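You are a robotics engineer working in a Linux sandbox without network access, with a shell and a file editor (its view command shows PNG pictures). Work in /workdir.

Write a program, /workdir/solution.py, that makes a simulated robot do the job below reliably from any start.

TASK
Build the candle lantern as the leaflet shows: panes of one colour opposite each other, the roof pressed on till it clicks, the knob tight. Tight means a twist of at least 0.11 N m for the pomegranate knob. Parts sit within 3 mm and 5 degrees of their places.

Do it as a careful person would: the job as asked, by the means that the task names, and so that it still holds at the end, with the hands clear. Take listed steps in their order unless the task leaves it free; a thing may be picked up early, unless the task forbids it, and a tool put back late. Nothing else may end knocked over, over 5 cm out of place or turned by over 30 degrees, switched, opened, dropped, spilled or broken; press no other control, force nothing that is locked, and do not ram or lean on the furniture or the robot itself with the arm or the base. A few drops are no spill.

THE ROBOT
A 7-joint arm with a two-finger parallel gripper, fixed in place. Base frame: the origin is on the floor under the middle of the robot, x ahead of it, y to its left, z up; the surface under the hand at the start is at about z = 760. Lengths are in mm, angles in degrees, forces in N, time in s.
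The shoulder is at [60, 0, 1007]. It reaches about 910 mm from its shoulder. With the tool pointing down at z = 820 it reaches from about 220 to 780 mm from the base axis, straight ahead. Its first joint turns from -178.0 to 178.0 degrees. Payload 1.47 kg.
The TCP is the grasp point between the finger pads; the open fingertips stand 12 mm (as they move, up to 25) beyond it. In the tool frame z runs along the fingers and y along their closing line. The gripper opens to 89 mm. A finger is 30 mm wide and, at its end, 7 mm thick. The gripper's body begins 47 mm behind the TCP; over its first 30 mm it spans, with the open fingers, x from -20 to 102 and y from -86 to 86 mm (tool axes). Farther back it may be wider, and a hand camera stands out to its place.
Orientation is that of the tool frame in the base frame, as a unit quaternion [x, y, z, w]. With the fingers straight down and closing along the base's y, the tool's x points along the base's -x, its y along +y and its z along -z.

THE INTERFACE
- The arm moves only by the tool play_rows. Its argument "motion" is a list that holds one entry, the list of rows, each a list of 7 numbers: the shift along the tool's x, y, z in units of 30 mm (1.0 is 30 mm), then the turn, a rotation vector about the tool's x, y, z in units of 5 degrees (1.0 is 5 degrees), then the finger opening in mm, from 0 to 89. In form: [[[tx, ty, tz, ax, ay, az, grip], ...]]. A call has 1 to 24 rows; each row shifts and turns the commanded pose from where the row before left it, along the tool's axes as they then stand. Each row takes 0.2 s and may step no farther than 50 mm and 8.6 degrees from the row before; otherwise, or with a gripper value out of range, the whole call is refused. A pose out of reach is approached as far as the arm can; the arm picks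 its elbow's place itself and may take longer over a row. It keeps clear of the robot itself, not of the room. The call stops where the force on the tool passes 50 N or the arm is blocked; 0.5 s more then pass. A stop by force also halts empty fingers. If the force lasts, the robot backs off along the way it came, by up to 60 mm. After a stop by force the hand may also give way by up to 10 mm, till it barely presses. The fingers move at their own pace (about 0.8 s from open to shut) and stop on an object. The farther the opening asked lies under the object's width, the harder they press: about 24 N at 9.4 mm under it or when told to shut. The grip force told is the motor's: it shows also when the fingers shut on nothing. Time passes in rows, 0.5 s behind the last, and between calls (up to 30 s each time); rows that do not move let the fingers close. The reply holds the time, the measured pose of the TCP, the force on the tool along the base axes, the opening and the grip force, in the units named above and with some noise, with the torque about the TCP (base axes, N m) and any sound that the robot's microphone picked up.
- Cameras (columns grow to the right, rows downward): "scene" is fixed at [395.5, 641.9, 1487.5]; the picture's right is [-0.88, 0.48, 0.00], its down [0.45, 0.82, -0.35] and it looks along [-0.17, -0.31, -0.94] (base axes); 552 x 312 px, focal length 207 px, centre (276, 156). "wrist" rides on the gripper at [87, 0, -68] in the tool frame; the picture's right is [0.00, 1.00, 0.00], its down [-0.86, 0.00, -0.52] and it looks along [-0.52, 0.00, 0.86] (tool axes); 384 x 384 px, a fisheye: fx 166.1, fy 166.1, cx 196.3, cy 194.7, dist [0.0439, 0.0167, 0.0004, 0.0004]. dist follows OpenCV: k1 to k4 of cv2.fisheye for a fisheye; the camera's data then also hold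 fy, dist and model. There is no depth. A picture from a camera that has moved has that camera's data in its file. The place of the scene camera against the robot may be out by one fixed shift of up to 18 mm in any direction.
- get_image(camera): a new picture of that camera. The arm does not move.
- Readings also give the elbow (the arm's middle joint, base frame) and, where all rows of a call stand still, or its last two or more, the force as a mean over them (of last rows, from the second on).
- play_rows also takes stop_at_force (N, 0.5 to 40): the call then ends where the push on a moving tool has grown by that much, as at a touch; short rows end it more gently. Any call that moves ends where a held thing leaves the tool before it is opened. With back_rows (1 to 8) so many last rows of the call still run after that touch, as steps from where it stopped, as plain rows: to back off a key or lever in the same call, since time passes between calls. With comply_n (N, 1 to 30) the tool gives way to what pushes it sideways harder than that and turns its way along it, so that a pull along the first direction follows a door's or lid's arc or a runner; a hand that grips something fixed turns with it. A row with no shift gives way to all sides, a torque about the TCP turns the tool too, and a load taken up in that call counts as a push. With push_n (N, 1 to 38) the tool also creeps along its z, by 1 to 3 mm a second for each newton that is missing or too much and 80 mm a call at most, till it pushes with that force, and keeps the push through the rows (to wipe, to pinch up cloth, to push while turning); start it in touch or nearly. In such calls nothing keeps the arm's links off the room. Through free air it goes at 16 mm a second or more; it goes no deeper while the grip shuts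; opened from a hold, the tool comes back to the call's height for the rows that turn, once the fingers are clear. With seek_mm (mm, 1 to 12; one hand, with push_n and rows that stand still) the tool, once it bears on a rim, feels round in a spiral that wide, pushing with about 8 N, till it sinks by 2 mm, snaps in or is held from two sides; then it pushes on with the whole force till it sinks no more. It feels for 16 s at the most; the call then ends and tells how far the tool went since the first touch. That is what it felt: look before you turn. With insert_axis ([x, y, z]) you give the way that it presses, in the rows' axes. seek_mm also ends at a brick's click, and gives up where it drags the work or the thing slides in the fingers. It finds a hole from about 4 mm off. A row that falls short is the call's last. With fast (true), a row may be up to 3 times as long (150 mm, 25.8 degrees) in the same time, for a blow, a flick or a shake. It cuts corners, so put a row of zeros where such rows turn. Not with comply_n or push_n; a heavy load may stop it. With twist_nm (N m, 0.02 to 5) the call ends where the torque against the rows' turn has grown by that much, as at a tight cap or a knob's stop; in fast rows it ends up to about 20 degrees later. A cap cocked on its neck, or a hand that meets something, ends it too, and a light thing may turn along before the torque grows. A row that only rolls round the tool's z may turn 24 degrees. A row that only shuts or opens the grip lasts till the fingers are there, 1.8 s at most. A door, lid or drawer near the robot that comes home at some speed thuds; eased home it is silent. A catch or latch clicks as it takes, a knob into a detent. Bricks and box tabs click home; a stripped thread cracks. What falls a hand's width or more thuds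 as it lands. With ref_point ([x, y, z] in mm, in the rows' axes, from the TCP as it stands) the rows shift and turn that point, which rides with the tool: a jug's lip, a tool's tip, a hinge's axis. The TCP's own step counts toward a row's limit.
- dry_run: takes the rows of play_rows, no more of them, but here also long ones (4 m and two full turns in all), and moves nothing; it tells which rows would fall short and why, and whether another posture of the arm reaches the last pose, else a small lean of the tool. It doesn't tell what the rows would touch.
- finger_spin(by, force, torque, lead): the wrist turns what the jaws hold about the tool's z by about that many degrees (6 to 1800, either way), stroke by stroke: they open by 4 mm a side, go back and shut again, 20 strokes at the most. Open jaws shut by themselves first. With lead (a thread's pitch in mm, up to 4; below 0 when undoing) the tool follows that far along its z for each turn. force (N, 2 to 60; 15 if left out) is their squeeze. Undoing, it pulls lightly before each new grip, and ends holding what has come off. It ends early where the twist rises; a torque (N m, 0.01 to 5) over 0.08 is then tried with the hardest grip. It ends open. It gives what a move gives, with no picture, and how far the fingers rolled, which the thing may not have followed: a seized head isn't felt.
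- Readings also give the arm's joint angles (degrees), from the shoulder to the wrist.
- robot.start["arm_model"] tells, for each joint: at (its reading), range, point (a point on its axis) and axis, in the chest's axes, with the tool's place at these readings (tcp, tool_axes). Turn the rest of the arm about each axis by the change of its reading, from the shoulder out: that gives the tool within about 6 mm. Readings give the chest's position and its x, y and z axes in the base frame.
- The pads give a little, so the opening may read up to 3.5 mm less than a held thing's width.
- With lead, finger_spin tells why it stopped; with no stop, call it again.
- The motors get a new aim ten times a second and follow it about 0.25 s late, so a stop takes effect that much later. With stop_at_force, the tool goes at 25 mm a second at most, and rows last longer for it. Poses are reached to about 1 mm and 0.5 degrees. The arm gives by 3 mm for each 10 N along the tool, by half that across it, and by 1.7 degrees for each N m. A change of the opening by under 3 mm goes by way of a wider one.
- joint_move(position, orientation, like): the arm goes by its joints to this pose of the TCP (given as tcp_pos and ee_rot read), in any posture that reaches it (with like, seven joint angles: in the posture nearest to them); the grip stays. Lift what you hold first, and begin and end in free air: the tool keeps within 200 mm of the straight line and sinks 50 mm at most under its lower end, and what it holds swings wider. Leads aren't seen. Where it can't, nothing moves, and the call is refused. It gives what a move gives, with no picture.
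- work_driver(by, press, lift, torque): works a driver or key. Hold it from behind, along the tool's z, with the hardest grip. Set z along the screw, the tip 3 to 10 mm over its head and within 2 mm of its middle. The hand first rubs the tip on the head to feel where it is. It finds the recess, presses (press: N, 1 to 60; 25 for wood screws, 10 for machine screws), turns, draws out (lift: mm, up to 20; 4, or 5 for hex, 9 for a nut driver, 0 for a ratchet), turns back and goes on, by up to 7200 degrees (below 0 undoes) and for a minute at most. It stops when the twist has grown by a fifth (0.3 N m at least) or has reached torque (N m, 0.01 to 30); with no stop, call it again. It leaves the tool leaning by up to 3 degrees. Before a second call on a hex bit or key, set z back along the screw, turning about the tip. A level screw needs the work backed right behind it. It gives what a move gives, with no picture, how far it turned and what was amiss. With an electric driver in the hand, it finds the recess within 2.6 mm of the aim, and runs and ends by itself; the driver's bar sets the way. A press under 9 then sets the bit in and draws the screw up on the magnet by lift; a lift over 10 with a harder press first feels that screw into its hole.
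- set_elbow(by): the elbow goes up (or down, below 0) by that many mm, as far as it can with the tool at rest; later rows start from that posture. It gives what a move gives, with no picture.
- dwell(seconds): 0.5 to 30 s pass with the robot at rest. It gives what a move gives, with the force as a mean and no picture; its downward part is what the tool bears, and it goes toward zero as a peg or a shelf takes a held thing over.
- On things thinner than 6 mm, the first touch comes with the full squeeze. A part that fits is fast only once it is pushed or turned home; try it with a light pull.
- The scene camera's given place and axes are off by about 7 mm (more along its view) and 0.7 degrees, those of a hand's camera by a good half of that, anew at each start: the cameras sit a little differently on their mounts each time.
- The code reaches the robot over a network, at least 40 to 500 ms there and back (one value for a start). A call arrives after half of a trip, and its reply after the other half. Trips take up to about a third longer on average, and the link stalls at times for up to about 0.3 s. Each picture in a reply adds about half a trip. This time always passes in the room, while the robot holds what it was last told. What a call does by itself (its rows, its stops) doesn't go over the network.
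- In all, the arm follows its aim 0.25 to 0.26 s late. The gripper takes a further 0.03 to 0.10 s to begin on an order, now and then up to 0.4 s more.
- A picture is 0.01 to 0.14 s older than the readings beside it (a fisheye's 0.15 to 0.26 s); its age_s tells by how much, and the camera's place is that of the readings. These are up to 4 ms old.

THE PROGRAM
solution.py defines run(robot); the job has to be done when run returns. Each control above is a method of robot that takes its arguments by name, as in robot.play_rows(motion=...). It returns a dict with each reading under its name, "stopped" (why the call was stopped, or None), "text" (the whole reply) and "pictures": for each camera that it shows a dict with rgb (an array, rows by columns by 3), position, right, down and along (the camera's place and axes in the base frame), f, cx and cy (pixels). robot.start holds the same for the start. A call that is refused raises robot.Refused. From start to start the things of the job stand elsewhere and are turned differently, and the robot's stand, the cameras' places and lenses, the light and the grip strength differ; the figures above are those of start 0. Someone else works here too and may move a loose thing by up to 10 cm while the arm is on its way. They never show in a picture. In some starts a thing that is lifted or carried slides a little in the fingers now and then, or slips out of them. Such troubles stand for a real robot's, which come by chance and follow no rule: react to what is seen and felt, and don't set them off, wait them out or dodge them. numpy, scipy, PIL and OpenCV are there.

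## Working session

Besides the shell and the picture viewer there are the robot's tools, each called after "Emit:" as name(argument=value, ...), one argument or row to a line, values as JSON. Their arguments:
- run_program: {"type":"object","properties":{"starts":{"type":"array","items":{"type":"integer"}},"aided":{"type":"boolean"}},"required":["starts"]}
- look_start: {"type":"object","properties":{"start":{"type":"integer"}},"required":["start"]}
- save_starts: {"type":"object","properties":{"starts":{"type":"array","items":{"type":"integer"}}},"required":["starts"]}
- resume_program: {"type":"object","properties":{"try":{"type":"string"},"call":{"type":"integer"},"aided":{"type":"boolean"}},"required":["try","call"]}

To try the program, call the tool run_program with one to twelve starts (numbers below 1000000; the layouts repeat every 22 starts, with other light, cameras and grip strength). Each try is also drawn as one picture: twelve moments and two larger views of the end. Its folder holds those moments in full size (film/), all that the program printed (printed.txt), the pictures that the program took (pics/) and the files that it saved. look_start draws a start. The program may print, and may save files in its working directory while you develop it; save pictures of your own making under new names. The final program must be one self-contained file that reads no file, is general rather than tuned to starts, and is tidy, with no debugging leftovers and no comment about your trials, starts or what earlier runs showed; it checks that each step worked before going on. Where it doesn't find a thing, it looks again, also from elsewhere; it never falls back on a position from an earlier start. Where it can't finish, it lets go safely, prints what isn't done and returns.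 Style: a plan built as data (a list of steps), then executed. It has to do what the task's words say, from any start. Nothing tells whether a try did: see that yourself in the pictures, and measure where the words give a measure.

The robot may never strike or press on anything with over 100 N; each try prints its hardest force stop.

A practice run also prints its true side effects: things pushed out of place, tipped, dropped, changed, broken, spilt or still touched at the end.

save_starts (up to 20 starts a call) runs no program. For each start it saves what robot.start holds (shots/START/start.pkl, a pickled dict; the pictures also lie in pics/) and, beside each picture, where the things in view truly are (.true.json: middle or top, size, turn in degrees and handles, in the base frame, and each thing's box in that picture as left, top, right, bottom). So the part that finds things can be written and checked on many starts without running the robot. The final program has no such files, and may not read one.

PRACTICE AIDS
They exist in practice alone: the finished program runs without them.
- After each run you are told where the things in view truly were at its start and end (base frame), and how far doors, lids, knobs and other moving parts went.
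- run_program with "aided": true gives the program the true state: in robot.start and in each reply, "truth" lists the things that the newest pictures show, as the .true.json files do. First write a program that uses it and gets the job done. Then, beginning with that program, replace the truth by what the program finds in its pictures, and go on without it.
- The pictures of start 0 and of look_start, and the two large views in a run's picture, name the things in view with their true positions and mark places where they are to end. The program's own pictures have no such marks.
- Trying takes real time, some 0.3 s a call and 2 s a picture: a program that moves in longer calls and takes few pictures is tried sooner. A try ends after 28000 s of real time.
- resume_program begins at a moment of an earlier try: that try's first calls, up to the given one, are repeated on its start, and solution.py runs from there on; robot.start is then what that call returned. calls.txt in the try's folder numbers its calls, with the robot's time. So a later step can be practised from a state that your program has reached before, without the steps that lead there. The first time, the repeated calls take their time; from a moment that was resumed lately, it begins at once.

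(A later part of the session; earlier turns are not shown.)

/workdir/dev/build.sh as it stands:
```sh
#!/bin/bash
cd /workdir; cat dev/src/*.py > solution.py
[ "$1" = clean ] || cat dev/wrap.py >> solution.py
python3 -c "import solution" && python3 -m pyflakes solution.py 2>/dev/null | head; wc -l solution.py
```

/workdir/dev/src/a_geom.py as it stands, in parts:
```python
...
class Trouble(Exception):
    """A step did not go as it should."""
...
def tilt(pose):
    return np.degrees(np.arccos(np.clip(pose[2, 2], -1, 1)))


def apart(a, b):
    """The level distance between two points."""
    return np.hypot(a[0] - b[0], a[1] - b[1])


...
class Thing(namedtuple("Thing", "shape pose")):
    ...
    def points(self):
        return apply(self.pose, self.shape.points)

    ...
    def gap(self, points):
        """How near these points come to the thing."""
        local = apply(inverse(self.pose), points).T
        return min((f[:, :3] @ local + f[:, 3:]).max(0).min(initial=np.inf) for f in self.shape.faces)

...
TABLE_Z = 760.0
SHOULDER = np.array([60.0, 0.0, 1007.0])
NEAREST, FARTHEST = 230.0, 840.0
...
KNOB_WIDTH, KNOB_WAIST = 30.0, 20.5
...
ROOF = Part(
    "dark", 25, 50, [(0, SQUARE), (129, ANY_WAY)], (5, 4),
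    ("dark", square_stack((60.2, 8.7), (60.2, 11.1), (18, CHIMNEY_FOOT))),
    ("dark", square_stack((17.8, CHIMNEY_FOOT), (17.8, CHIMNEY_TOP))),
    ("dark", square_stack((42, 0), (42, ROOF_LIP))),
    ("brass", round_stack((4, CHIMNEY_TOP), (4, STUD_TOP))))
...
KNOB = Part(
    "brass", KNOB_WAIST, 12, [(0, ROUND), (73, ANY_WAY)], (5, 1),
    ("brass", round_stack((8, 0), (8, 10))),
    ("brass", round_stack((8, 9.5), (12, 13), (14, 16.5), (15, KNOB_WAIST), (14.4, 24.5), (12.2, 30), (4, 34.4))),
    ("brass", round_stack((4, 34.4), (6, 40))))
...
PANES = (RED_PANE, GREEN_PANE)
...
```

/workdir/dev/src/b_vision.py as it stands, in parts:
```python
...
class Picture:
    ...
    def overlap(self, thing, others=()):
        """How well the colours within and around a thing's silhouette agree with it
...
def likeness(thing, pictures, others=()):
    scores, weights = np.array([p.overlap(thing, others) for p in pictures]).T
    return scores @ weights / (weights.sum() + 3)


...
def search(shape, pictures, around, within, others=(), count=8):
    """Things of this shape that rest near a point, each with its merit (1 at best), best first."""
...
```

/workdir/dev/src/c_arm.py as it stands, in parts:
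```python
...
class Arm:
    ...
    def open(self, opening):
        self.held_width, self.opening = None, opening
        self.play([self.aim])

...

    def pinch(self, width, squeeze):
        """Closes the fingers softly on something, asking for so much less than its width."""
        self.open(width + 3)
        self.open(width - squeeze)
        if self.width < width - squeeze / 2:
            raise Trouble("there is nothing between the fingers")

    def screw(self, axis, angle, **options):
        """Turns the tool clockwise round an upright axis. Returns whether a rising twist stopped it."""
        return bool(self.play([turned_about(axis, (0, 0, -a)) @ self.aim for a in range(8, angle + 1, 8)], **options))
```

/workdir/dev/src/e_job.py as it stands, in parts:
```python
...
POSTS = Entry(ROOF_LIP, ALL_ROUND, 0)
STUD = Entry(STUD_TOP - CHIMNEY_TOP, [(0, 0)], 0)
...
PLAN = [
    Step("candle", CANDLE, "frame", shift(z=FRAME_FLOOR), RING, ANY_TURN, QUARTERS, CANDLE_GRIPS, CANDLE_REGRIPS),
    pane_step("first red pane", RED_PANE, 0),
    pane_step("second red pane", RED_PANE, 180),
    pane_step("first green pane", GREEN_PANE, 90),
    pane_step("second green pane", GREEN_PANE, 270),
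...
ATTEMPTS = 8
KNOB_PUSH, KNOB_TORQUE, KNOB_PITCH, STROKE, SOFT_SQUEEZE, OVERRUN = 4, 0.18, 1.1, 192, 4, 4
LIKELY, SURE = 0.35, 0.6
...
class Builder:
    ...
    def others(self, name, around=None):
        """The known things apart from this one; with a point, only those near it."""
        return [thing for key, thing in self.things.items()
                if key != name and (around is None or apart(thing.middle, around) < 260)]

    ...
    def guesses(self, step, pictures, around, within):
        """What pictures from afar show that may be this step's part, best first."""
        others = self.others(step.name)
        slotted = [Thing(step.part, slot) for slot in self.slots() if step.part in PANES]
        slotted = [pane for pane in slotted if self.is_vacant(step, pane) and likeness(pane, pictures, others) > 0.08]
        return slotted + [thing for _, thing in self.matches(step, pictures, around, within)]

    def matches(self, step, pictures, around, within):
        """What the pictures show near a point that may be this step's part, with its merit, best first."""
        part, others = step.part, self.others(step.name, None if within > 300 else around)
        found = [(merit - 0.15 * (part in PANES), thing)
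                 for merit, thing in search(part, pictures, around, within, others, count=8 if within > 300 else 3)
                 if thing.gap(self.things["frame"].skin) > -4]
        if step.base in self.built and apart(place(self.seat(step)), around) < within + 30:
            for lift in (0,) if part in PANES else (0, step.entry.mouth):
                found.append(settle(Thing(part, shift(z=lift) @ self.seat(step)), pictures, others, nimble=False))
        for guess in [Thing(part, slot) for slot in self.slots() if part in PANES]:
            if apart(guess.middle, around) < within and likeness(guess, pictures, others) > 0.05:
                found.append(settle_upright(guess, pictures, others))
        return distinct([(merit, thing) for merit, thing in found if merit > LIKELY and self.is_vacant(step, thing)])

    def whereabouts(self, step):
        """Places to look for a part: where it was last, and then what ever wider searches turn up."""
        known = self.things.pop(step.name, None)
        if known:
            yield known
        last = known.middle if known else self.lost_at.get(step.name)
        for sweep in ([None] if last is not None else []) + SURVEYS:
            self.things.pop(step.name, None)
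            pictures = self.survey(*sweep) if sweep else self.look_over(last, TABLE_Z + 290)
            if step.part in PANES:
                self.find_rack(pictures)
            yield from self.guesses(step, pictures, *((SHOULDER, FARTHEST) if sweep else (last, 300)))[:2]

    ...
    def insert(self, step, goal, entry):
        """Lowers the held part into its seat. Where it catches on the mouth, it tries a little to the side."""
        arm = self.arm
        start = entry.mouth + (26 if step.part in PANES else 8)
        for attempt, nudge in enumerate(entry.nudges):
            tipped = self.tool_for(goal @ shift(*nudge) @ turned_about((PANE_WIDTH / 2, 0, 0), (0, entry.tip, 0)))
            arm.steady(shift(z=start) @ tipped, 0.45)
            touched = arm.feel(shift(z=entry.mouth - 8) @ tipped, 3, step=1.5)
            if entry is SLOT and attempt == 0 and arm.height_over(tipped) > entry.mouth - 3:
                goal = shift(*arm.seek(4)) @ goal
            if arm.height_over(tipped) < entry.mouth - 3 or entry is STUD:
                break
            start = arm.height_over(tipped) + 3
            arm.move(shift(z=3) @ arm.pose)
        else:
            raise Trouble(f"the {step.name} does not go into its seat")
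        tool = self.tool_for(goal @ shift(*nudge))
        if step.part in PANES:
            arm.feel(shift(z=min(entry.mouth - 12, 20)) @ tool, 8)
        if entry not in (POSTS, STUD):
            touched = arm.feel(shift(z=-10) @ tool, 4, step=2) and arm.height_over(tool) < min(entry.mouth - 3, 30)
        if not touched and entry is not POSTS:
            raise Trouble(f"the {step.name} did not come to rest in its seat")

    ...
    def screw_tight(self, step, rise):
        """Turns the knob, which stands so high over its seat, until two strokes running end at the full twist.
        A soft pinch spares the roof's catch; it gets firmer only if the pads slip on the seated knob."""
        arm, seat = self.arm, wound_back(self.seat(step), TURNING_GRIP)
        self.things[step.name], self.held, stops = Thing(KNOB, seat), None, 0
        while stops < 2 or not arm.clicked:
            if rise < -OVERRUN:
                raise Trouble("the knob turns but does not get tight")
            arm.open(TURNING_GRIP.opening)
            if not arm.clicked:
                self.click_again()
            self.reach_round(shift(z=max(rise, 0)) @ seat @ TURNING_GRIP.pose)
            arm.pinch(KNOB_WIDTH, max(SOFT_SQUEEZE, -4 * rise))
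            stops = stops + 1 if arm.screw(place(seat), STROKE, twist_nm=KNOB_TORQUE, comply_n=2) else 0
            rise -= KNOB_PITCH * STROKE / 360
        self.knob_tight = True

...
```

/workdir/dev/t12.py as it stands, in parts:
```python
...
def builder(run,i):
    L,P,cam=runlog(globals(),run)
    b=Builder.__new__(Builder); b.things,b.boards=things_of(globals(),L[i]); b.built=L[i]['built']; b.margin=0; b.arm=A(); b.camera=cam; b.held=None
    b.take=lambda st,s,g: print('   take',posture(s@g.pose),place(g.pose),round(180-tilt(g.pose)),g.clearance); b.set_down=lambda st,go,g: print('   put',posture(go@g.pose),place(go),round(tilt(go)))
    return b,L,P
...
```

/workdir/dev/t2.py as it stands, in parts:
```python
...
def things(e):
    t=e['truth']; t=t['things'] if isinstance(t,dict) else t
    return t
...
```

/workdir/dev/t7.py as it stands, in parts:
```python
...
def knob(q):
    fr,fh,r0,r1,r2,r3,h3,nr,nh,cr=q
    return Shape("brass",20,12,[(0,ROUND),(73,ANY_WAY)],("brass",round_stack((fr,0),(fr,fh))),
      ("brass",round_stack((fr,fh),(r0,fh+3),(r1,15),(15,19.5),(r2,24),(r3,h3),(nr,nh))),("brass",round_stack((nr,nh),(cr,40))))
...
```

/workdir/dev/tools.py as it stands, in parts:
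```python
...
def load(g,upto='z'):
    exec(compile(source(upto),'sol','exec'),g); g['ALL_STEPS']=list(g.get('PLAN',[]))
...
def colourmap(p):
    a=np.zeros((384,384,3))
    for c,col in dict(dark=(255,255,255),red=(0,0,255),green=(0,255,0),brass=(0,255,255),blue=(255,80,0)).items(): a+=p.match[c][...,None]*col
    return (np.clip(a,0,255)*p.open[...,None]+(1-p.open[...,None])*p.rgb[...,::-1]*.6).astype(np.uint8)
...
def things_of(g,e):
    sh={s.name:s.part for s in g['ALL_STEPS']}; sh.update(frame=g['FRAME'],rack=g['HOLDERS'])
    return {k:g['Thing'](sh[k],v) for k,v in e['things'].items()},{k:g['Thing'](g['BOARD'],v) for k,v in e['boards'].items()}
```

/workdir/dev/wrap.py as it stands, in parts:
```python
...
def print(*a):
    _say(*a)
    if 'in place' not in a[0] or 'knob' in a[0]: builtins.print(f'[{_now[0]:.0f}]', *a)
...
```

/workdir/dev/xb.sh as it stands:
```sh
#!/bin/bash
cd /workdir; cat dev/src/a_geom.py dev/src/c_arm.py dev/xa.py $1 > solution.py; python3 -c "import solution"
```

Emit:
run_program(
  starts=[0,1,4,5,6,7,9,10,11,12,14,16],
  aided=true,
)

```text
start 0: the program ran to its end; ended at 1060 s after 546 calls; force stops 0; side effects: none; picture: runs/033_start0/film.png
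truly, at the start (base frame, mm): lantern frame middle [372.0, 486.0, 819.0], turned -136.0 degrees; lantern candle middle [368.0, 326.0, 786.0], turned -156.0 degrees; red glass pane middle [103.0, 552.0, 821.0], turned -53.0 degrees; green glass pane middle [149.0, 587.0, 821.0], turned -53.0 degrees; red glass pane middle [242.0, 657.0, 821.0], turned -53.0 degrees; green glass pane middle [196.0, 622.0, 821.0], turned -53.0 degrees; lantern roof middle [571.0, 130.0, 802.0], turned -38.0 degrees; pomegranate knob middle [328.0, 256.0, 780.0], turned 146.0 degrees; glass pane board middle [173.0, 604.0, 773.0], turned -53.0 degrees
truly, at the end (base frame, mm): lantern frame middle [444.0, 431.0, 819.0], turned -138.0 degrees; red glass pane middle [413.0, 466.0, 826.0], turned -138.0 degrees; lantern roof middle [444.0, 431.0, 903.0], turned -48.0 degrees; pomegranate knob middle [444.0, 431.0, 949.0], turned 149.0 degrees; lantern leaflet middle [714.0, 502.0, 893.0], turned -45.0 degrees; lantern roof board middle [542.0, 243.0, 764.0], turned -41.0 degrees; glass pane board middle [172.0, 604.0, 773.0], turned -53.0 degrees
[135] candle: the candle did not come to rest in its seat
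[196] candle: the candle did not come to rest in its seat
[1058] knob: in place

start 1: the program ran to its end; ended at 945 s after 476 calls; force stops 0; side effects: none; picture: runs/033_start1/film.png
truly, at the start (base frame, mm): lantern frame middle [360.0, 464.0, 819.0], turned 113.0 degrees; lantern candle middle [353.0, 290.0, 786.0], turned -113.0 degrees; red glass pane middle [112.0, 543.0, 821.0], turned -49.0 degrees; green glass pane middle [156.0, 581.0, 821.0], turned -49.0 degrees; red glass pane middle [243.0, 658.0, 821.0], turned -49.0 degrees; green glass pane middle [200.0, 620.0, 821.0], turned -49.0 degrees; lantern roof middle [562.0, 304.0, 802.0], turned 116.0 degrees; pomegranate knob middle [210.0, 346.0, 780.0], turned 79.0 degrees; lantern roof board middle [559.0, 226.0, 764.0], turned -50.0 degrees; lantern leaflet middle [703.0, 516.0, 893.0], turned -48.0 degrees
truly, at the end (base frame, mm): lantern frame middle [430.0, 449.0, 819.0], turned 111.0 degrees; lantern roof middle [430.0, 449.0, 903.0], turned 111.0 degrees; pomegranate knob middle [430.0, 449.0, 949.0], turned 69.0 degrees; lantern leaflet middle [703.0, 516.0, 893.0], turned -48.0 degrees; lantern roof board middle [559.0, 226.0, 764.0], turned -50.0 degrees; glass pane board middle [178.0, 600.0, 773.0], turned -49.0 degrees; silicone spatula middle [496.0, 843.0, 854.0], turned 118.0 degrees
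[145] candle: the candle did not come to rest in its seat
[943] knob: in place

start 4: the program ran to its end; ended at 921 s after 511 calls; force stops 0; side effects: none; picture: runs/033_start4/film.png
truly, at the start (base frame, mm): lantern frame middle [275.0, 403.0, 819.0], turned -58.0 degrees; lantern candle middle [264.0, 556.0, 786.0], turned 54.0 degrees; red glass pane middle [60.0, 612.0, 821.0], turned -40.0 degrees; green glass pane middle [98.0, 656.0, 821.0], turned -40.0 degrees; red glass pane middle [173.0, 744.0, 821.0], turned -40.0 degrees; green glass pane middle [135.0, 700.0, 821.0], turned -40.0 degrees; lantern roof middle [541.0, 319.0, 802.0], turned -32.0 degrees; pomegranate knob middle [611.0, 122.0, 780.0], turned -76.0 degrees; lantern roof board middle [493.0, 324.0, 764.0], turned -43.0 degrees; lantern leaflet middle [656.0, 598.0, 893.0], turned -41.0 degrees
truly, at the end (base frame, mm): lantern frame middle [275.0, 403.0, 819.0], turned -58.0 degrees; green glass pane middle [315.0, 429.0, 826.0], turned -58.0 degrees; lantern roof middle [275.0, 403.0, 903.0], turned -58.0 degrees; pomegranate knob middle [275.0, 403.0, 949.0], turned -20.0 degrees; lantern roof board middle [493.0, 324.0, 764.0], turned -43.0 degrees; glass pane board middle [116.0, 678.0, 773.0], turned -40.0 degrees
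truly, parts that move: left hot plate heat dial turns from 210 (shut) to 0 (open) degrees: 210 at the start, 210 to 210 on the way, 210 at the end
[918] knob: in place

start 5: the program ran to its end; ended at 857 s after 484 calls; force stops 0; side effects: none; picture: runs/033_start5/film.png
truly, at the start (base frame, mm): lantern frame middle [253.0, 418.0, 819.0], turned -170.0 degrees; lantern candle middle [288.0, 190.0, 786.0], turned 137.0 degrees; red glass pane middle [7.0, 624.0, 821.0], turned -71.0 degrees; green glass pane middle [62.0, 643.0, 821.0], turned -71.0 degrees; red glass pane middle [171.0, 682.0, 821.0], turned -71.0 degrees; green glass pane middle [116.0, 662.0, 821.0], turned -71.0 degrees; lantern roof middle [469.0, 284.0, 802.0], turned 48.0 degrees; pomegranate knob middle [378.0, 364.0, 789.0], turned -157.0 degrees; glass pane board middle [89.0, 653.0, 773.0], turned -71.0 degrees
truly, at the end (base frame, mm): lantern frame middle [253.0, 418.0, 819.0], turned -170.0 degrees; lantern roof middle [253.0, 418.0, 903.0], turned 100.0 degrees; pomegranate knob middle [253.0, 418.0, 949.0], turned -108.0 degrees; lantern roof board middle [414.0, 287.0, 764.0], turned -45.0 degrees; glass pane board middle [89.0, 653.0, 773.0], turned -71.0 degrees; lantern leaflet middle [564.0, 589.0, 893.0], turned -43.0 degrees
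[141] candle: the candle did not come to rest in its seat
[204] candle: the candle did not come to rest in its seat
[855] knob: in place

start 6: the program ran to its end; ended at 689 s after 377 calls; force stops 0; side effects: none; picture: runs/033_start6/film.png
truly, at the start (base frame, mm): lantern frame middle [325.0, 449.0, 819.0], turned -43.0 degrees; lantern candle middle [298.0, 200.0, 786.0], turned -97.0 degrees; red glass pane middle [46.0, 530.0, 821.0], turned -45.0 degrees; green glass pane middle [87.0, 571.0, 821.0], turned -45.0 degrees; red glass pane middle [170.0, 652.0, 821.0], turned -45.0 degrees; green glass pane middle [129.0, 612.0, 821.0], turned -45.0 degrees; lantern roof middle [524.0, 57.0, 793.0], turned -153.0 degrees; pomegranate knob middle [219.0, 372.0, 780.0], turned -106.0 degrees; lantern roof board middle [477.0, 306.0, 764.0], turned -45.0 degrees
truly, at the end (base frame, mm): lantern frame middle [325.0, 449.0, 819.0], turned -43.0 degrees; lantern candle middle [299.0, 205.0, 786.0], turned -97.0 degrees; red glass pane middle [46.0, 530.0, 821.0], turned -45.0 degrees; green glass pane middle [87.0, 571.0, 821.0], turned -45.0 degrees; red glass pane middle [170.0, 652.0, 821.0], turned -45.0 degrees; green glass pane middle [129.0, 612.0, 821.0], turned -45.0 degrees; lantern roof middle [524.0, 57.0, 793.0], turned -153.0 degrees; pomegranate knob middle [219.0, 372.0, 780.0], turned -106.0 degrees; lantern roof board middle [477.0, 306.0, 764.0], turned -45.0 degrees
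[149] candle: the candle did not come to rest in its seat
[218] candle: the candle did not come to rest in its seat
[284] candle: the candle did not come to rest in its seat
[354] candle: the candle did not come to rest in its seat
[444] candle: the candle did not come to rest in its seat
[516] candle: the candle did not come to rest in its seat
[589] candle: the candle did not come to rest in its seat
[665] candle: the candle did not come to rest in its seat
[685] Stopped: the candle could not be fitted. Not done: candle, first red pane, second red pane, first green pane, second green pane, roof, knob.

start 7: the program ran to its end; ended at 1019 s after 542 calls; force stops 0; side effects: none; picture: runs/033_start7/film.png
truly, at the start (base frame, mm): lantern frame middle [559.0, 287.0, 819.0], turned 5.0 degrees; lantern candle middle [419.0, 19.0, 795.0], turned -125.0 degrees; red glass pane middle [405.0, 509.0, 821.0], turned -93.0 degrees; green glass pane middle [463.0, 507.0, 821.0], turned -93.0 degrees; red glass pane middle [579.0, 501.0, 821.0], turned -93.0 degrees; green glass pane middle [521.0, 504.0, 821.0], turned -93.0 degrees; lantern roof middle [526.0, 130.0, 800.0], turned -11.0 degrees; pomegranate knob middle [450.0, 331.0, 780.0], turned -142.0 degrees; lantern roof board middle [487.0, 19.0, 764.0], turned -98.0 degrees; spoon rest middle [675.0, -220.0, 774.0], turned -6.0 degrees; sponge middle [425.0, -430.0, 776.0]
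truly, at the end (base frame, mm): lantern frame middle [559.0, 287.0, 819.0], turned 5.0 degrees; red glass pane middle [555.0, 334.0, 826.0], turned -175.0 degrees; green glass pane middle [513.0, 282.0, 826.0], turned -85.0 degrees; lantern roof middle [559.0, 287.0, 903.0], turned 5.0 degrees; pomegranate knob middle [559.0, 287.0, 949.0], turned 90.0 degrees; glass pane board middle [492.0, 505.0, 773.0], turned -93.0 degrees; lantern roof board middle [487.0, 19.0, 764.0], turned -98.0 degrees; lantern leaflet middle [843.0, 54.0, 893.0], turned -91.0 degrees; silicone spatula middle [897.0, 445.0, 854.0], turned 73.0 degrees; glass measuring jug middle [898.0, 421.0, 809.0], turned -132.0 degrees
truly, parts that move: left hot plate heat dial turns from 210 (shut) to 0 (open) degrees: 210 at the start, 210 to 210 on the way, 210 at the end
[138] candle: the candle did not come to rest in its seat
[214] candle: the candle did not come to rest in its seat
[1017] knob: in place

start 9: the program ran to its end; ended at 779 s after 406 calls; force stops 0; side effects: none; picture: runs/033_start9/film.png
truly, at the start (base frame, mm): lantern frame middle [443.0, 158.0, 819.0], turned 141.0 degrees; lantern candle middle [379.0, 12.0, 786.0], turned -69.0 degrees; red glass pane middle [363.0, 401.0, 821.0], turned -88.0 degrees; green glass pane middle [421.0, 404.0, 821.0], turned -88.0 degrees; red glass pane middle [537.0, 409.0, 821.0], turned -88.0 degrees; green glass pane middle [479.0, 406.0, 821.0], turned -88.0 degrees; lantern roof middle [504.0, -76.0, 802.0], turned 156.0 degrees; pomegranate knob middle [430.0, -211.0, 789.0], turned -29.0 degrees; glass pane board middle [450.0, 405.0, 773.0], turned -88.0 degrees
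truly, at the end (base frame, mm): lantern frame middle [352.0, 197.0, 819.0], turned 145.0 degrees; green glass pane middle [325.0, 159.0, 826.0], turned 145.0 degrees; red glass pane middle [391.0, 171.0, 826.0], turned -125.0 degrees; lantern roof middle [352.0, 197.0, 903.0], turned -125.0 degrees; pomegranate knob middle [430.0, -211.0, 789.0], turned -29.0 degrees; sponge middle [375.0, -530.0, 776.0]; candle snuffer middle [407.0, -670.0, 775.0], turned 174.0 degrees; trivet middle [600.0, -610.0, 769.0], turned -85.0 degrees; steel wax pitcher middle [749.0, -637.0, 808.0], turned 30.0 degrees; spoon rest middle [625.0, -320.0, 774.0], turned -6.0 degrees
[143] candle: the candle did not come to rest in its seat
[217] candle: the candle did not come to rest in its seat
[684] knob: there is no way to grip the knob as it lies
[697] knob: there is no way to grip the knob as it lies
[710] knob: there is no way to grip the knob as it lies
[722] knob: there is no way to grip the knob as it lies
[735] knob: there is no way to grip the knob as it lies
[748] knob: there is no way to grip the knob as it lies
[760] knob: there is no way to grip the knob as it lies
[773] knob: there is no way to grip the knob as it lies
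[776] Stopped: the knob could not be fitted. Not done: knob.

start 10: the program ran to its end; ended at 726 s after 412 calls; force stops 0; side effects: none; picture: runs/033_start10/film.png
truly, at the start (base frame, mm): lantern frame middle [277.0, 343.0, 819.0], turned -43.0 degrees; lantern candle middle [417.0, 121.0, 795.0], turned 176.0 degrees; red glass pane middle [112.0, 478.0, 821.0], turned -36.0 degrees; green glass pane middle [146.0, 525.0, 821.0], turned -36.0 degrees; red glass pane middle [214.0, 619.0, 821.0], turned -36.0 degrees; green glass pane middle [180.0, 572.0, 821.0], turned -36.0 degrees; lantern roof middle [498.0, 297.0, 802.0], turned 5.0 degrees; pomegranate knob middle [334.0, 231.0, 780.0], turned 150.0 degrees; glass pane board middle [163.0, 548.0, 773.0], turned -36.0 degrees; lantern roof board middle [508.0, 207.0, 764.0], turned -48.0 degrees; lantern leaflet middle [672.0, 476.0, 893.0], turned -46.0 degrees
truly, at the end (base frame, mm): lantern frame middle [347.0, 377.0, 819.0], turned -49.0 degrees; red glass pane middle [316.0, 412.0, 826.0], turned -139.0 degrees; green glass pane middle [383.0, 407.0, 826.0], turned -49.0 degrees; lantern roof middle [347.0, 377.0, 903.0], turned 40.0 degrees; pomegranate knob middle [347.0, 377.0, 949.0], turned 163.0 degrees; lantern roof board middle [508.0, 207.0, 764.0], turned -48.0 degrees; glass pane board middle [163.0, 548.0, 773.0], turned -36.0 degrees; lantern leaflet middle [672.0, 476.0, 893.0], turned -46.0 degrees
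[724] knob: in place

start 11: the program ran to its end; ended at 1097 s after 609 calls; force stops 0; side effects: none; picture: runs/033_start11/film.png
truly, at the start (base frame, mm): lantern frame middle [423.0, 246.0, 819.0], turned 0.0 degrees; lantern candle middle [405.0, 22.0, 795.0], turned 99.0 degrees; red glass pane middle [369.0, 454.0, 821.0], turned -74.0 degrees; green glass pane middle [425.0, 470.0, 821.0], turned -74.0 degrees; red glass pane middle [536.0, 501.0, 821.0], turned -74.0 degrees; green glass pane middle [481.0, 485.0, 821.0], turned -74.0 degrees; lantern roof middle [380.0, -106.0, 802.0], turned -87.0 degrees; pomegranate knob middle [390.0, 127.0, 780.0], turned -37.0 degrees
truly, at the end (base frame, mm): lantern frame middle [423.0, 246.0, 819.0], turned 0.0 degrees; red glass pane middle [423.0, 293.0, 826.0], turned -180.0 degrees; lantern roof middle [423.0, 246.0, 903.0], turned -90.0 degrees; pomegranate knob middle [423.0, 246.0, 949.0], turned 49.0 degrees; glass pane board middle [453.0, 477.0, 773.0], turned -74.0 degrees; lantern roof board middle [445.0, -40.0, 764.0], turned -90.0 degrees; lantern leaflet middle [753.0, 60.0, 893.0], turned -90.0 degrees
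[136] candle: the candle did not come to rest in its seat
[198] candle: the candle did not come to rest in its seat
[264] candle: the candle did not come to rest in its seat
[333] candle: the candle did not come to rest in its seat
[1095] knob: in place

start 12: the program ran to its end; ended at 875 s after 485 calls; force stops 0; side effects: none; picture: runs/033_start12/film.png
truly, at the start (base frame, mm): lantern frame middle [358.0, 396.0, 819.0], turned -114.0 degrees; lantern candle middle [426.0, 199.0, 790.0], turned -75.0 degrees; red glass pane middle [117.0, 606.0, 821.0], turned -30.0 degrees; green glass pane middle [146.0, 656.0, 821.0], turned -30.0 degrees; red glass pane middle [205.0, 756.0, 821.0], turned -30.0 degrees; green glass pane middle [175.0, 706.0, 821.0], turned -30.0 degrees; lantern roof middle [556.0, 342.0, 802.0], turned 113.0 degrees; pomegranate knob middle [614.0, 211.0, 789.0], turned 83.0 degrees; glass pane board middle [161.0, 681.0, 773.0], turned -30.0 degrees
truly, at the end (base frame, mm): lantern frame middle [358.0, 396.0, 819.0], turned -114.0 degrees; lantern roof middle [358.0, 396.0, 903.0], turned 156.0 degrees; pomegranate knob middle [358.0, 396.0, 949.0], turned 119.0 degrees; lantern roof board middle [555.0, 286.0, 764.0], turned -45.0 degrees
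[132] candle: the candle did not come to rest in its seat
[874] knob: in place

start 14: the program ran to its end; ended at 1070 s after 587 calls; force stops 0; side effects: none; picture: runs/033_start14/film.png
truly, at the start (base frame, mm): lantern frame middle [349.0, 503.0, 819.0], turned 36.0 degrees; lantern candle middle [438.0, 393.0, 795.0], turned -24.0 degrees; red glass pane middle [-13.0, 663.0, 821.0], turned -64.0 degrees; green glass pane middle [39.0, 689.0, 821.0], turned -64.0 degrees; red glass pane middle [143.0, 740.0, 821.0], turned -64.0 degrees; green glass pane middle [91.0, 715.0, 821.0], turned -64.0 degrees; lantern roof middle [216.0, 403.0, 793.0], turned -45.0 degrees; pomegranate knob middle [479.0, 146.0, 780.0], turned -51.0 degrees; glass pane board middle [65.0, 702.0, 773.0], turned -64.0 degrees
truly, at the end (base frame, mm): lantern frame middle [349.0, 503.0, 819.0], turned 36.0 degrees; red glass pane middle [322.0, 541.0, 826.0], turned -144.0 degrees; lantern roof middle [349.0, 503.0, 903.0], turned -144.0 degrees; pomegranate knob middle [349.0, 503.0, 949.0], turned -21.0 degrees; lantern roof board middle [441.0, 325.0, 764.0], turned -47.0 degrees; lantern leaflet middle [618.0, 638.0, 893.0], turned -51.0 degrees
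[136] candle: the candle did not come to rest in its seat
[196] candle: the candle did not come to rest in its seat
[258] candle: the candle did not come to rest in its seat
[324] candle: the candle did not come to rest in its seat
[392] candle: the candle did not come to rest in its seat
[1068] knob: in place

start 16: the program ran to its end; ended at 838 s after 466 calls; force stops 0; side effects: none; picture: runs/033_start16/film.png
truly, at the start (base frame, mm): lantern frame middle [417.0, 200.0, 819.0], turned -147.0 degrees; lantern candle middle [296.0, 62.0, 795.0], turned 6.0 degrees; red glass pane middle [359.0, 448.0, 821.0], turned -98.0 degrees; green glass pane middle [416.0, 441.0, 821.0], turned -98.0 degrees; red glass pane middle [531.0, 425.0, 821.0], turned -98.0 degrees; green glass pane middle [474.0, 433.0, 821.0], turned -98.0 degrees; lantern roof middle [475.0, 16.0, 802.0], turned 66.0 degrees; pomegranate knob middle [345.0, -144.0, 775.0], turned 50.0 degrees; glass pane board middle [445.0, 437.0, 773.0], turned -98.0 degrees; lantern roof board middle [424.0, -18.0, 764.0], turned -87.0 degrees; lantern leaflet middle [793.0, 53.0, 893.0], turned -90.0 degrees
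truly, at the end (base frame, mm): lantern frame middle [417.0, 200.0, 819.0], turned -147.0 degrees; red glass pane middle [391.0, 240.0, 826.0], turned -147.0 degrees; lantern roof middle [417.0, 200.0, 903.0], turned 123.0 degrees; pomegranate knob middle [417.0, 200.0, 949.0], turned 179.0 degrees; lantern roof board middle [424.0, -18.0, 764.0], turned -87.0 degrees; glass pane board middle [445.0, 437.0, 773.0], turned -98.0 degrees; lantern leaflet middle [793.0, 53.0, 893.0], turned -90.0 degrees
[836] knob: in place
```

```bash
cd /workdir; python3 - <<'E'
p='dev/src/e_job.py'; s=open(p).read()
s=s.replace("        if entry not in (POSTS, STUD):\n","        if step.part not in (ROOF, KNOB):\n").replace("if not touched and entry is not POSTS:","if not touched and step.part is not ROOF:").replace("or entry is STUD:","or step.part is KNOB:")
open(p,'w').write(s)
E
for s in 0 1 4 5 7 10 11 12 14 16; do echo "== $s: pops $(grep -c 'heard pop' runs/033_start$s/log.txt) screws $(grep -c 'screw' runs/033_start$s/log.txt) touches $(grep -c touch runs/033_start$s/log.txt)"; grep -E 'heard|screw True|seek|way|NOT|False \[|in place\? False|stopped|REACH|cpu' runs/033_start$s/log.txt | grep -v 'screw False' | cut -c1-150; done; tail -40 runs/033_start9/log.txt | cut -c1-250
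```

```text
== 0: pops 1 screws 16 touches 9
[601]    heard snap [444.1, 431.8, 936.7]
[674]    heard pop [444.6, 431.5, 968.1]
[692]    heard snap [444.3, 432.1, 936.9]
[1028]    screw True 966.3 [443.5 430.7 966.1] 78
[1042]    screw True 965.9 [443.2 430.9 965.7] 83
[1060] cpu 90 real 1618
== 1: pops 2 screws 12 touches 7
[577]    heard snap [430.6, 449.4, 936.1]
[661]    heard pop [430.9, 447.8, 965.5]
[678]    heard snap [430.7, 449.5, 936.2]
[744]    heard pop [430.1, 448.7, 970.1]
[766]    heard snap [431.2, 449.7, 936.5]
[917]    screw True 965.4 [429.7 449.  965.3] 71
[928]    screw True 965.0 [429.8 449.1 964.9] 52
[945] cpu 93 real 1412
== 4: pops 2 screws 16 touches 6
[150]   way [752.8  81.2 862.7  58.7  21.   13.6] [481.4  66.8 867.7 -34.8 -14.2  20.6] [-1.7  0.  93.6] 3.0
[485]    heard snap [274.1, 402.6, 936.2]
[554]    heard pop [273.8, 403.0, 966.1]
[574]    heard snap [275.4, 403.4, 936.4]
[791]    heard pop [276.5, 403.4, 966.6]
[804]    heard snap [274.9, 403.0, 937.7]
[899]    screw True 965.7 [275.4 403.7 965.7] 88
[906]    screw True 965.8 [274.7 404.1 966. ] 93
[921] cpu 95 real 1414
== 5: pops 1 screws 11 touches 8
[572]    heard snap [252.9, 418.0, 937.5]
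[630]    heard pop [252.4, 418.5, 972.4]
[648]    heard snap [253.0, 417.7, 936.6]
[828]    screw True 966.8 [253.1 418.8 966.2] -71
[841]    screw True 966.2 [253.  419.4 966.2] 88
[857] cpu 93 real 1424
== 7: pops 0 screws 13 touches 9
[374]   way [720.9  43.9 862.9  43.5   6.9   7.2] [557.3  25.5 867.8 -20.6  -3.5   9.3] [-0.7  0.  93.9] 3.0
[607]    heard snap [559.2, 286.9, 936.0]
[635]   no way
[635]   way [510.1  40.6 794.  110.6 -14.1   5.3] [513.7  -6.1 801.6  -2.1   0.5 -15. ] [ 3.4  0.  33.2] 30.0
[948]    screw True 966.5 [559.6 286.  966. ] -74
[988]    screw True 966.0 [559.  285.1 965.7] 41
[1003]    screw True 965.0 [560.  285.2 964.9] 75
[1019] cpu 112 real 1554
== 10: pops 1 screws 12 touches 7
[422]    heard snap [348.6, 377.6, 936.5]
[483]    heard pop [348.5, 377.1, 973.4]
[504]    heard snap [347.5, 376.8, 936.6]
[702]    screw True 965.9 [347.9 377.6 965.9] 80
[711]    screw True 965.5 [347.6 378.  965.5] 79
[726] cpu 87 real 1216
== 11: pops 1 screws 11 touches 14
[736]    heard snap [421.8, 246.2, 934.6]
[764]   no way
[764]   way [354.6  20.5 794.4 -81.2  14.8  -2.3] [479.    2.4 801.9  -2.3   0.6 -15. ] [ 3.4  0.  33.2] 30.0
[858]    heard pop [422.9, 244.8, 964.8]
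[879]    heard snap [422.1, 246.3, 936.1]
[1062]    screw True 967.2 [423.3 246.9 966.6] -83
[1081]    screw True 965.6 [423.5 247.2 965.6] 91
[1097] cpu 113 real 1750
== 12: pops 1 screws 11 touches 10
[97]   way [414.6  28.5 804.7  -0.2   4.   13.8] [496.6  53.  815.4  13.1   0.1   0.1] [ 0.  -0.  41.4] 40.0
[164]   way [415.1  28.6 804.7   2.1   3.9  14.4] [496.6  53.  815.2  13.    0.1   0.1] [ 0.  -0.  41.4] 40.0
[289]   no way
[289]   way [770.1  79.2 846.5 -19.3  -6.7  19.2] [609.   84.6 846.4 -24.8  -8.4  18.1] [-0.  -1.2 77.3] 84.0
[329]    stopped stopped in row 2: it sank and bears again, or is held from two sides; the commanded pose i [120.9, 602.4, 849.3] 83.9
[329]    seek [-0.3 -1.5] [121.5 603.2 849.2]
[470]   way [716.5  80.7 863.2  69.2   9.2   3.8] [542.7  54.3 867.5 -78.1  -9.7   2.2] [-0.7  0.  93.9] 3.0
[578]    heard snap [357.8, 395.4, 934.6]
[640]    heard pop [358.2, 396.4, 965.4]
[658]    heard snap [357.9, 395.5, 936.2]
[845]    screw True 967.0 [358.9 396.9 966.2] -91
[859]    screw True 965.3 [358.9 396.9 965.3] 85
[875] cpu 89 real 1372
== 14: pops 0 screws 11 touches 11
[540]   way [743.5  83.6 863.1  32.8   8.1  12.6] [560.9  55.8 867.3 -19.8  -5.1  14. ] [-1.   0.  93.9] 3.0
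[777]    heard snap [348.8, 502.3, 935.0]
[1036]    screw True 966.6 [348.8 502.3 966. ] -75
[1053]    screw True 965.9 [349.5 501.7 965.8] 76
[1070] cpu 97 real 1657
== 16: pops 1 screws 11 touches 7
[459]    heard snap [417.5, 199.7, 935.8]
[491]   way [324.9 -27.6 790.3 -45.7  16.9 -16.5] [440.6   0.7 799.6   2.4   2.1  50. ] [-12.4   0.   30.9] 30.0
[585]    heard pop [417.9, 200.6, 966.7]
[599]    heard snap [417.1, 199.3, 936.4]
[803]    screw True 967.0 [417.5 199.6 966.9] -91
[824]    screw True 966.2 [417.5 199.4 966. ] 51
[838] cpu 103 real 1355
[606]  #44 roof 0.81 [504.3 -75.4 801.8] y-24.1 t0.3 (err [ 0.3  0.6 -0.2] y156 t0); []
[630]  #45 hold [-0.   0.   0.3] [-0.1 -0.1 -0.1] true [-0.4  0.5 -0.9] 1
[648]    heard snap [352.2, 197.1, 937.8]
[664]    seat 0.86
[664]  #47 in place? True [353.1 197.9 903.3] y55.5 t0.2 (err [1.1 0.9 0.3] y-125 t0)
[664] roof: in place
[684]  #49 knob 0.71 [ 500.3 -679.   764. ] y-1.7 t0.3 (err [  70.3 -468.   -25. ] y-29 t0); []
[684]   no way
[684]   no way
[684] knob: there is no way to grip the knob as it lies
[697]  #51 knob 0.73 [ 500.4 -678.8  763.9] y21.3 t0.2 (err [  70.4 -467.8  -25.1] y-29 t0); []
[697]   no way
[697]   no way
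[697] knob: there is no way to grip the knob as it lies
[710]  #53 knob 0.70 [ 500.1 -678.7  764.6] y-5.3 t0.2 (err [  70.1 -467.7  -24.4] y-29 t0); []
[710]   no way
[710]   no way
[710] knob: there is no way to grip the knob as it lies
[722]  #55 knob 0.71 [ 500.3 -678.8  763.7] y-14.3 t0.0 (err [  70.3 -467.8  -25.3] y-29 t0); []
[722]   no way
[722]   no way
[722] knob: there is no way to grip the knob as it lies
[735]  #57 knob 0.71 [ 500.1 -678.7  764. ] y-2.0 t0.1 (err [  70.1 -467.7  -25. ] y-29 t0); []
[735]   no way
[735]   no way
[735] knob: there is no way to grip the knob as it lies
[748]  #59 knob 0.70 [ 500.1 -678.8  764. ] y12.3 t0.1 (err [  70.1 -467.8  -25. ] y-29 t0); []
[748]   no way
[748]   no way
[748] knob: there is no way to grip the knob as it lies
[760]  #61 knob 0.73 [ 500.4 -678.9  763.2] y-18.4 t0.1 (err [  70.4 -467.9  -25.8] y-29 t0); []
[760]   no way
[760]   no way
[760] knob: there is no way to grip the knob as it lies
[773]  #63 knob 0.70 [ 500.3 -678.7  763.7] y-18.8 t0.0 (err [  70.3 -467.7  -25.3] y-29 t0); []
[773]   no way
[773]   no way
[773] knob: there is no way to grip the knob as it lies
[776] Stopped: the knob could not be fitted. Not done: knob.
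[778] cpu 114 real 1285
```

```bash
cd /workdir && python3 - <<'E'
p='dev/src/e_job.py'; s=open(p).read()
s=s.replace("KNOB_PUSH, KNOB_TORQUE, KNOB_PITCH, STROKE, SOFT_SQUEEZE, OVERRUN = 4, 0.18, 1.1, 192, 4, 4","KNOB_PUSH, KNOB_TORQUE, KNOB_PITCH, STROKE, OVERRUN = 4, 0.18, 1.25, 192, 4")
s=s.replace("A soft pinch spares the roof's catch; it gets firmer only if the pads slip on the seated knob.","A soft pinch spares the roof's catch; only the seated knob gets a firm one.")
s=s.replace("arm.pinch(KNOB_WIDTH, max(SOFT_SQUEEZE, -4 * rise))","arm.pinch(KNOB_WIDTH, firmly=stops > 0 or rise < 0.3)")
open(p,'w').write(s)
p='dev/src/c_arm.py'; s=open(p).read()
a=s.index("    def pinch("); b=s.index("    def screw(")
s=s[:a]+'''    def pinch(self, width, firmly):
        """Closes the fingers on something in stages, so that they don't knock it."""
        for squeeze in (-3, 4, 7.5) if firmly else (-3, 4):
            self.open(width - squeeze)
        if self.width < width - 2.5:
            raise Trouble("there is nothing between the fingers")

'''+s[b:]
open(p,'w').write(s)
E
cat > dev/t13.py <<'E'
from t12 import *
b,L,P=builder('033_start9',7)
print([(i,round(e['t'])) for i,e in enumerate(L[:12])])
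b.things,b.boards=things_of(globals(),L[10]); print({k:v.middle for k,v in b.things.items()})
b.things.pop('knob')
S=P[:4]
r=search(KNOB,S,SHOULDER,FARTHEST,b.others('knob'))
for m,t in r[:8]: print(round(m,2),t.middle,round(tilt(t.pose)),round(t.points[:,2].min()-760,1),round(likeness(t,S),2),[tuple(np.round(p.overlap(t),2)) for p in S])
ims=[p.rgb[...,::-1] for p in S[:2]]+[colourmap(p) for p in S[:2]]+[P[48].rgb[...,::-1],P[49].rgb[...,::-1]]
cv2.imwrite('/workdir/dev/o.png',np.vstack([np.hstack(ims[:3]),np.hstack(ims[3:])]))
E
cd dev && python3 t13.py
```

```text
267 101 [0, 10, 75, 80, 85, 90, 95, 100, 105, 110, 115, 120, 125, 130, 135, 140, 145, 150, 155, 160, 165, 170, 175, 180]
[(0, 9), (1, 15), (2, 19), (3, 24), (4, 36), (5, 43), (6, 47), (7, 54), (8, 57), (9, 64), (10, 100), (11, 106)]
{'frame': array([353.12, 197.94, 773.44]), 'rack': array([451.07, 406.27, 777.47]), 'first red pane': array([364.16, 402.47, 820.47]), 'second red pane': array([537.99, 410.1 , 820.47]), 'first green pane': array([422.1 , 405.01, 820.47]), 'second green pane': array([480.04, 407.56, 820.47]), 'roof': array([504.53, -75.38, 792.39]), 'knob': array([ 501.8 , -664.1 ,  782.66]), 'candle': array([380.04,  12.74, 787.86])}
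0.55 [ 501.8  -664.1   782.66] 73 8.1 0.49 [(np.float64(0.0), np.float64(0.0)), (np.float64(0.0), np.float64(0.0)), (np.float32(0.53), np.float32(7.0)), (np.float32(0.63), np.float32(9.27))]
0.5 [ 429.23 -211.32  783.13] 0 2.6 0.38 [(np.float64(0.0), np.float64(0.0)), (np.float64(0.0), np.float64(0.0)), (np.float32(0.36), np.float32(10.15)), (np.float32(0.5), np.float32(11.31))]
0.46 [ 501.26 -665.4   777.39] 0 -3.1 0.44 [(np.float64(0.0), np.float64(0.0)), (np.float64(0.0), np.float64(0.0)), (np.float32(0.45), np.float32(7.75)), (np.float32(0.57), np.float32(9.75))]
0.44 [ 504.4  -661.11  780.34] 73 5.8 0.41 [(np.float64(0.0), np.float64(0.0)), (np.float64(0.0), np.float64(0.0)), (np.float32(0.46), np.float32(7.68)), (np.float32(0.5), np.float32(10.3))]
0.43 [ 428.33 -212.31  778.53] 73 4.0 0.35 [(np.float64(0.0), np.float64(0.0)), (np.float64(0.0), np.float64(0.0)), (np.float32(0.36), np.float32(10.2)), (np.float32(0.41), np.float32(12.41))]
0.42 [ 370.66 -485.9   772.94] 73 -1.6 0.52 [(np.float64(0.0), np.float64(0.0)), (np.float64(0.0), np.float64(0.0)), (np.float32(0.71), np.float32(8.49)), (np.float32(0.51), np.float32(10.72))]
0.42 [ 366.92 -480.02  780.22] 73 5.7 0.52 [(np.float64(0.0), np.float64(0.0)), (np.float64(0.0), np.float64(0.0)), (np.float32(0.68), np.float32(8.49)), (np.float32(0.53), np.float32(10.95))]
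0.39 [ 428.06 -211.69  777.92] 73 3.4 0.32 [(np.float64(0.0), np.float64(0.0)), (np.float64(0.0), np.float64(0.0)), (np.float32(0.32), np.float32(10.72)), (np.float32(0.4), np.float32(12.57))]
```

View /workdir/dev/o.png

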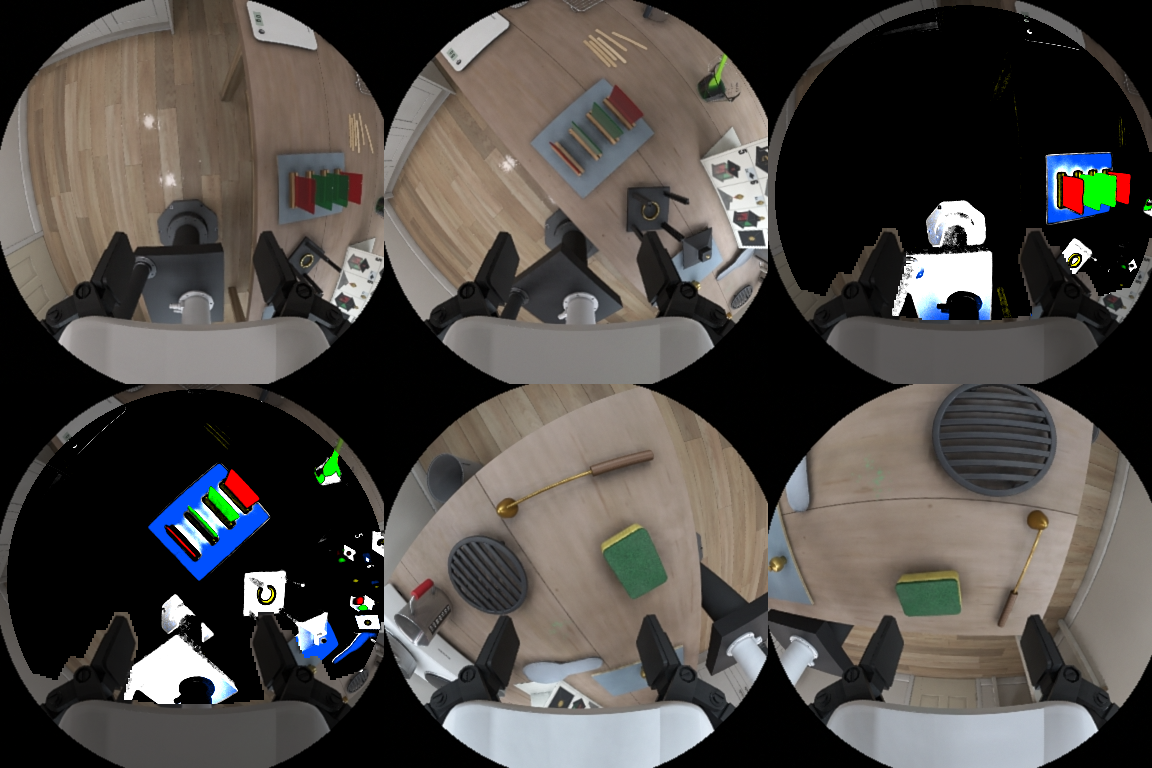

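```bash
cd /workdir && python3 - <<'E'
import json,glob,numpy as np,collections
R=collections.defaultdict(list)
for s in range(22):
    T={}
    for f in glob.glob(f'shots/{s}/**/*.true.json',recursive=True):
        d=json.load(open(f)); d=d['things'] if isinstance(d,dict) else d
        for x in d: T[x['name']]=x
    for n,x in T.items():
        c=x.get('centre') or x.get('middle') or x.get('top')
        R[n].append((round(np.hypot(c[0]-60,c[1])),round(np.degrees(np.arctan2(c[1],c[0]-60))),s))
for n,v in R.items(): print(n,len(v),sorted(v)[:4],sorted(v)[-2:],'az',min(x[1] for x in v),max(x[1] for x in v))
E
python3 - <<'E'
p='/workdir/dev/src/e_job.py'; s=open(p).read()
s=s.replace('''        found = [(merit - 0.15 * (part in PANES), thing)
                 for merit, thing in search(part, pictures, around, within, others, count=8 if within > 300 else 3)
                 if thing.gap(self.things["frame"].skin) > -4]
''','''        found = [(merit - 0.15 * (part in PANES), thing)
                 for merit, thing in search(part, pictures, around, within, others, count=8 if within > 300 else 3)
                 if thing.gap(self.things["frame"].skin) > -4 and thing.points[:, 2].min() > TABLE_Z - 5]
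''')
s=s.replace('''        return slotted + [thing for _, thing in self.matches(step, pictures, around, within)]
''','''        matches = self.matches(step, pictures, around, within)
        matches.sort(key=lambda entry: apart(entry[1].middle, self.things["frame"].middle) / 2500 - entry[0])
        return slotted + [thing for _, thing in matches]
''').replace("(last, 300)))[:2]","(last, 300)))[:3]")
open(p,'w').write(s)
E
cat > dev/t13.py <<'E'
from t12 import *
b,L,P=builder('033_start9',49)
b.things.pop('knob')
print([t.middle for t in b.guesses(PLAN[6],P[:4],SHOULDER,FARTHEST)])
for i in (48,50,52):
  print([(round(m,2),t.middle,round(tilt(t.pose))) for m,t in search(KNOB,P[i:i+2],(500,-670),130,count=3)], b.matches(PLAN[6],P[i:i+2],(500,-670),130))
E
cd dev; python3 t13.py
```

```text
lantern frame 22 [(378, 20, 19), (379, 51, 13), (398, 29, 8), (406, 58, 10)] [(580, 60, 14), (598, 63, 3)] az 20 65
lantern candle 22 [(244, 15, 16), (252, -28, 20), (297, 40, 5), (305, -40, 17)] [(545, 46, 14), (592, 70, 4)] az -40 76
red glass pane 22 [(606, 72, 13), (628, 41, 9), (629, 41, 17), (634, 42, 16)] [(753, 81, 4), (770, 79, 12)] az 40 84
green glass pane 22 [(567, 76, 13), (583, 44, 9), (584, 44, 17), (584, 78, 10)] [(715, 81, 12), (716, 88, 14)] az 43 88
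lantern roof 22 [(315, -4, 17), (337, -18, 11), (371, -27, 20), (415, 2, 16)] [(587, 31, 1), (602, 35, 12)] az -27 69
pomegranate knob 22 [(293, 15, 20), (319, -27, 16), (323, 15, 17), (333, -31, 19)] [(564, 12, 4), (593, 21, 12)] az -31 67
glass pane board 15 [(547, 78, 13), (558, 79, 10), (562, 46, 9), (563, 46, 17)] [(688, 82, 12), (702, 90, 14)] az 44 90
lantern roof board 11 [(364, -3, 16), (374, -6, 20), (427, 3, 7), (430, -10, 17)] [(541, 37, 4), (548, 24, 1)] az -10 41
lantern leaflet 7 [(714, 6, 20), (735, 4, 16), (741, 0, 17), (775, 38, 10)] [(824, 39, 1), (844, 45, 4)] az 0 45
spoon rest 4 [(606, -21, 20), (626, -26, 17), (653, -20, 7), (719, 27, 3)] [(653, -20, 7), (719, 27, 3)] az -26 27
sponge 2 [(564, -50, 7), (615, 0, 3)] [(564, -50, 7), (615, 0, 3)] az -50 0
267 101 [0, 10, 75, 80, 85, 90, 95, 100, 105, 110, 115, 120, 125, 130, 135, 140, 145, 150, 155, 160, 165, 170, 175, 180]
[array([ 429.23, -211.32,  783.13]), array([ 501.8 , -664.1 ,  782.66]), array([ 370.66, -485.9 ,  772.94])]
[(np.float64(0.73), array([ 500.31, -678.98,  764.49]), 0), (np.float64(0.55), array([ 500.96, -678.81,  764.72]), 73), (np.float64(0.53), array([ 498.97, -679.35,  764.91]), 73), (np.float64(0.13), array([ 400.2 , -668.58,  766.02]), 73), (np.float64(0.12), array([ 402.32, -667.07,  769.64]), 73), (np.float64(0.1), array([ 410.55, -671.21,  768.6 ]), 73), (np.float64(0.1), array([ 411.35, -674.49,  766.43]), 73), (np.float64(0.08), array([ 395.74, -668.57,  769.87]), 0), (np.float64(0.07), array([ 415.54, -676.37,  785.42]), 0)] []
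[(np.float64(0.7), array([ 500.45, -678.85,  764.17]), 0), (np.float64(0.55), array([ 499.35, -678.99,  764.9 ]), 73), (np.float64(0.51), array([ 500.28, -677.61,  768.35]), 73), (np.float64(0.11), array([ 395.45, -661.45,  768.67]), 73), (np.float64(0.09), array([ 440.73, -671.36,  771.46]), 73), (np.float64(0.09), array([ 394.1 , -660.12,  767.46]), 73), (np.float64(0.08), array([ 436.86, -668.01,  775.67]), 73), (np.float64(0.08), array([ 398.07, -662.43,  772.08]), 0), (np.float64(0.05), array([ 436.48, -672.4 ,  782.01]), 0)] []
[(np.float64(0.7), array([ 500.02, -678.48,  765.29]), 0), (np.float64(0.55), array([ 499.11, -679.21,  764.82]), 73), (np.float64(0.52), array([ 500.33, -678.29,  766.7 ]), 73), (np.float64(0.13), array([ 400.71, -667.52,  766.86]), 73), (np.float64(0.13), array([ 400.36, -668.43,  766.15]), 73), (np.float64(0.11), array([ 402.16, -664.48,  774.16]), 73), (np.float64(0.1), array([ 402.13, -667.13,  767.62]), 73), (np.float64(0.07), array([ 395.61, -662.53,  781.79]), 0), (np.float64(0.04), array([ 410.21, -672.61,  789.58]), 0)] []
```

```bash
cd /workdir && dev/build.sh
```

```text
1553 solution.py
```

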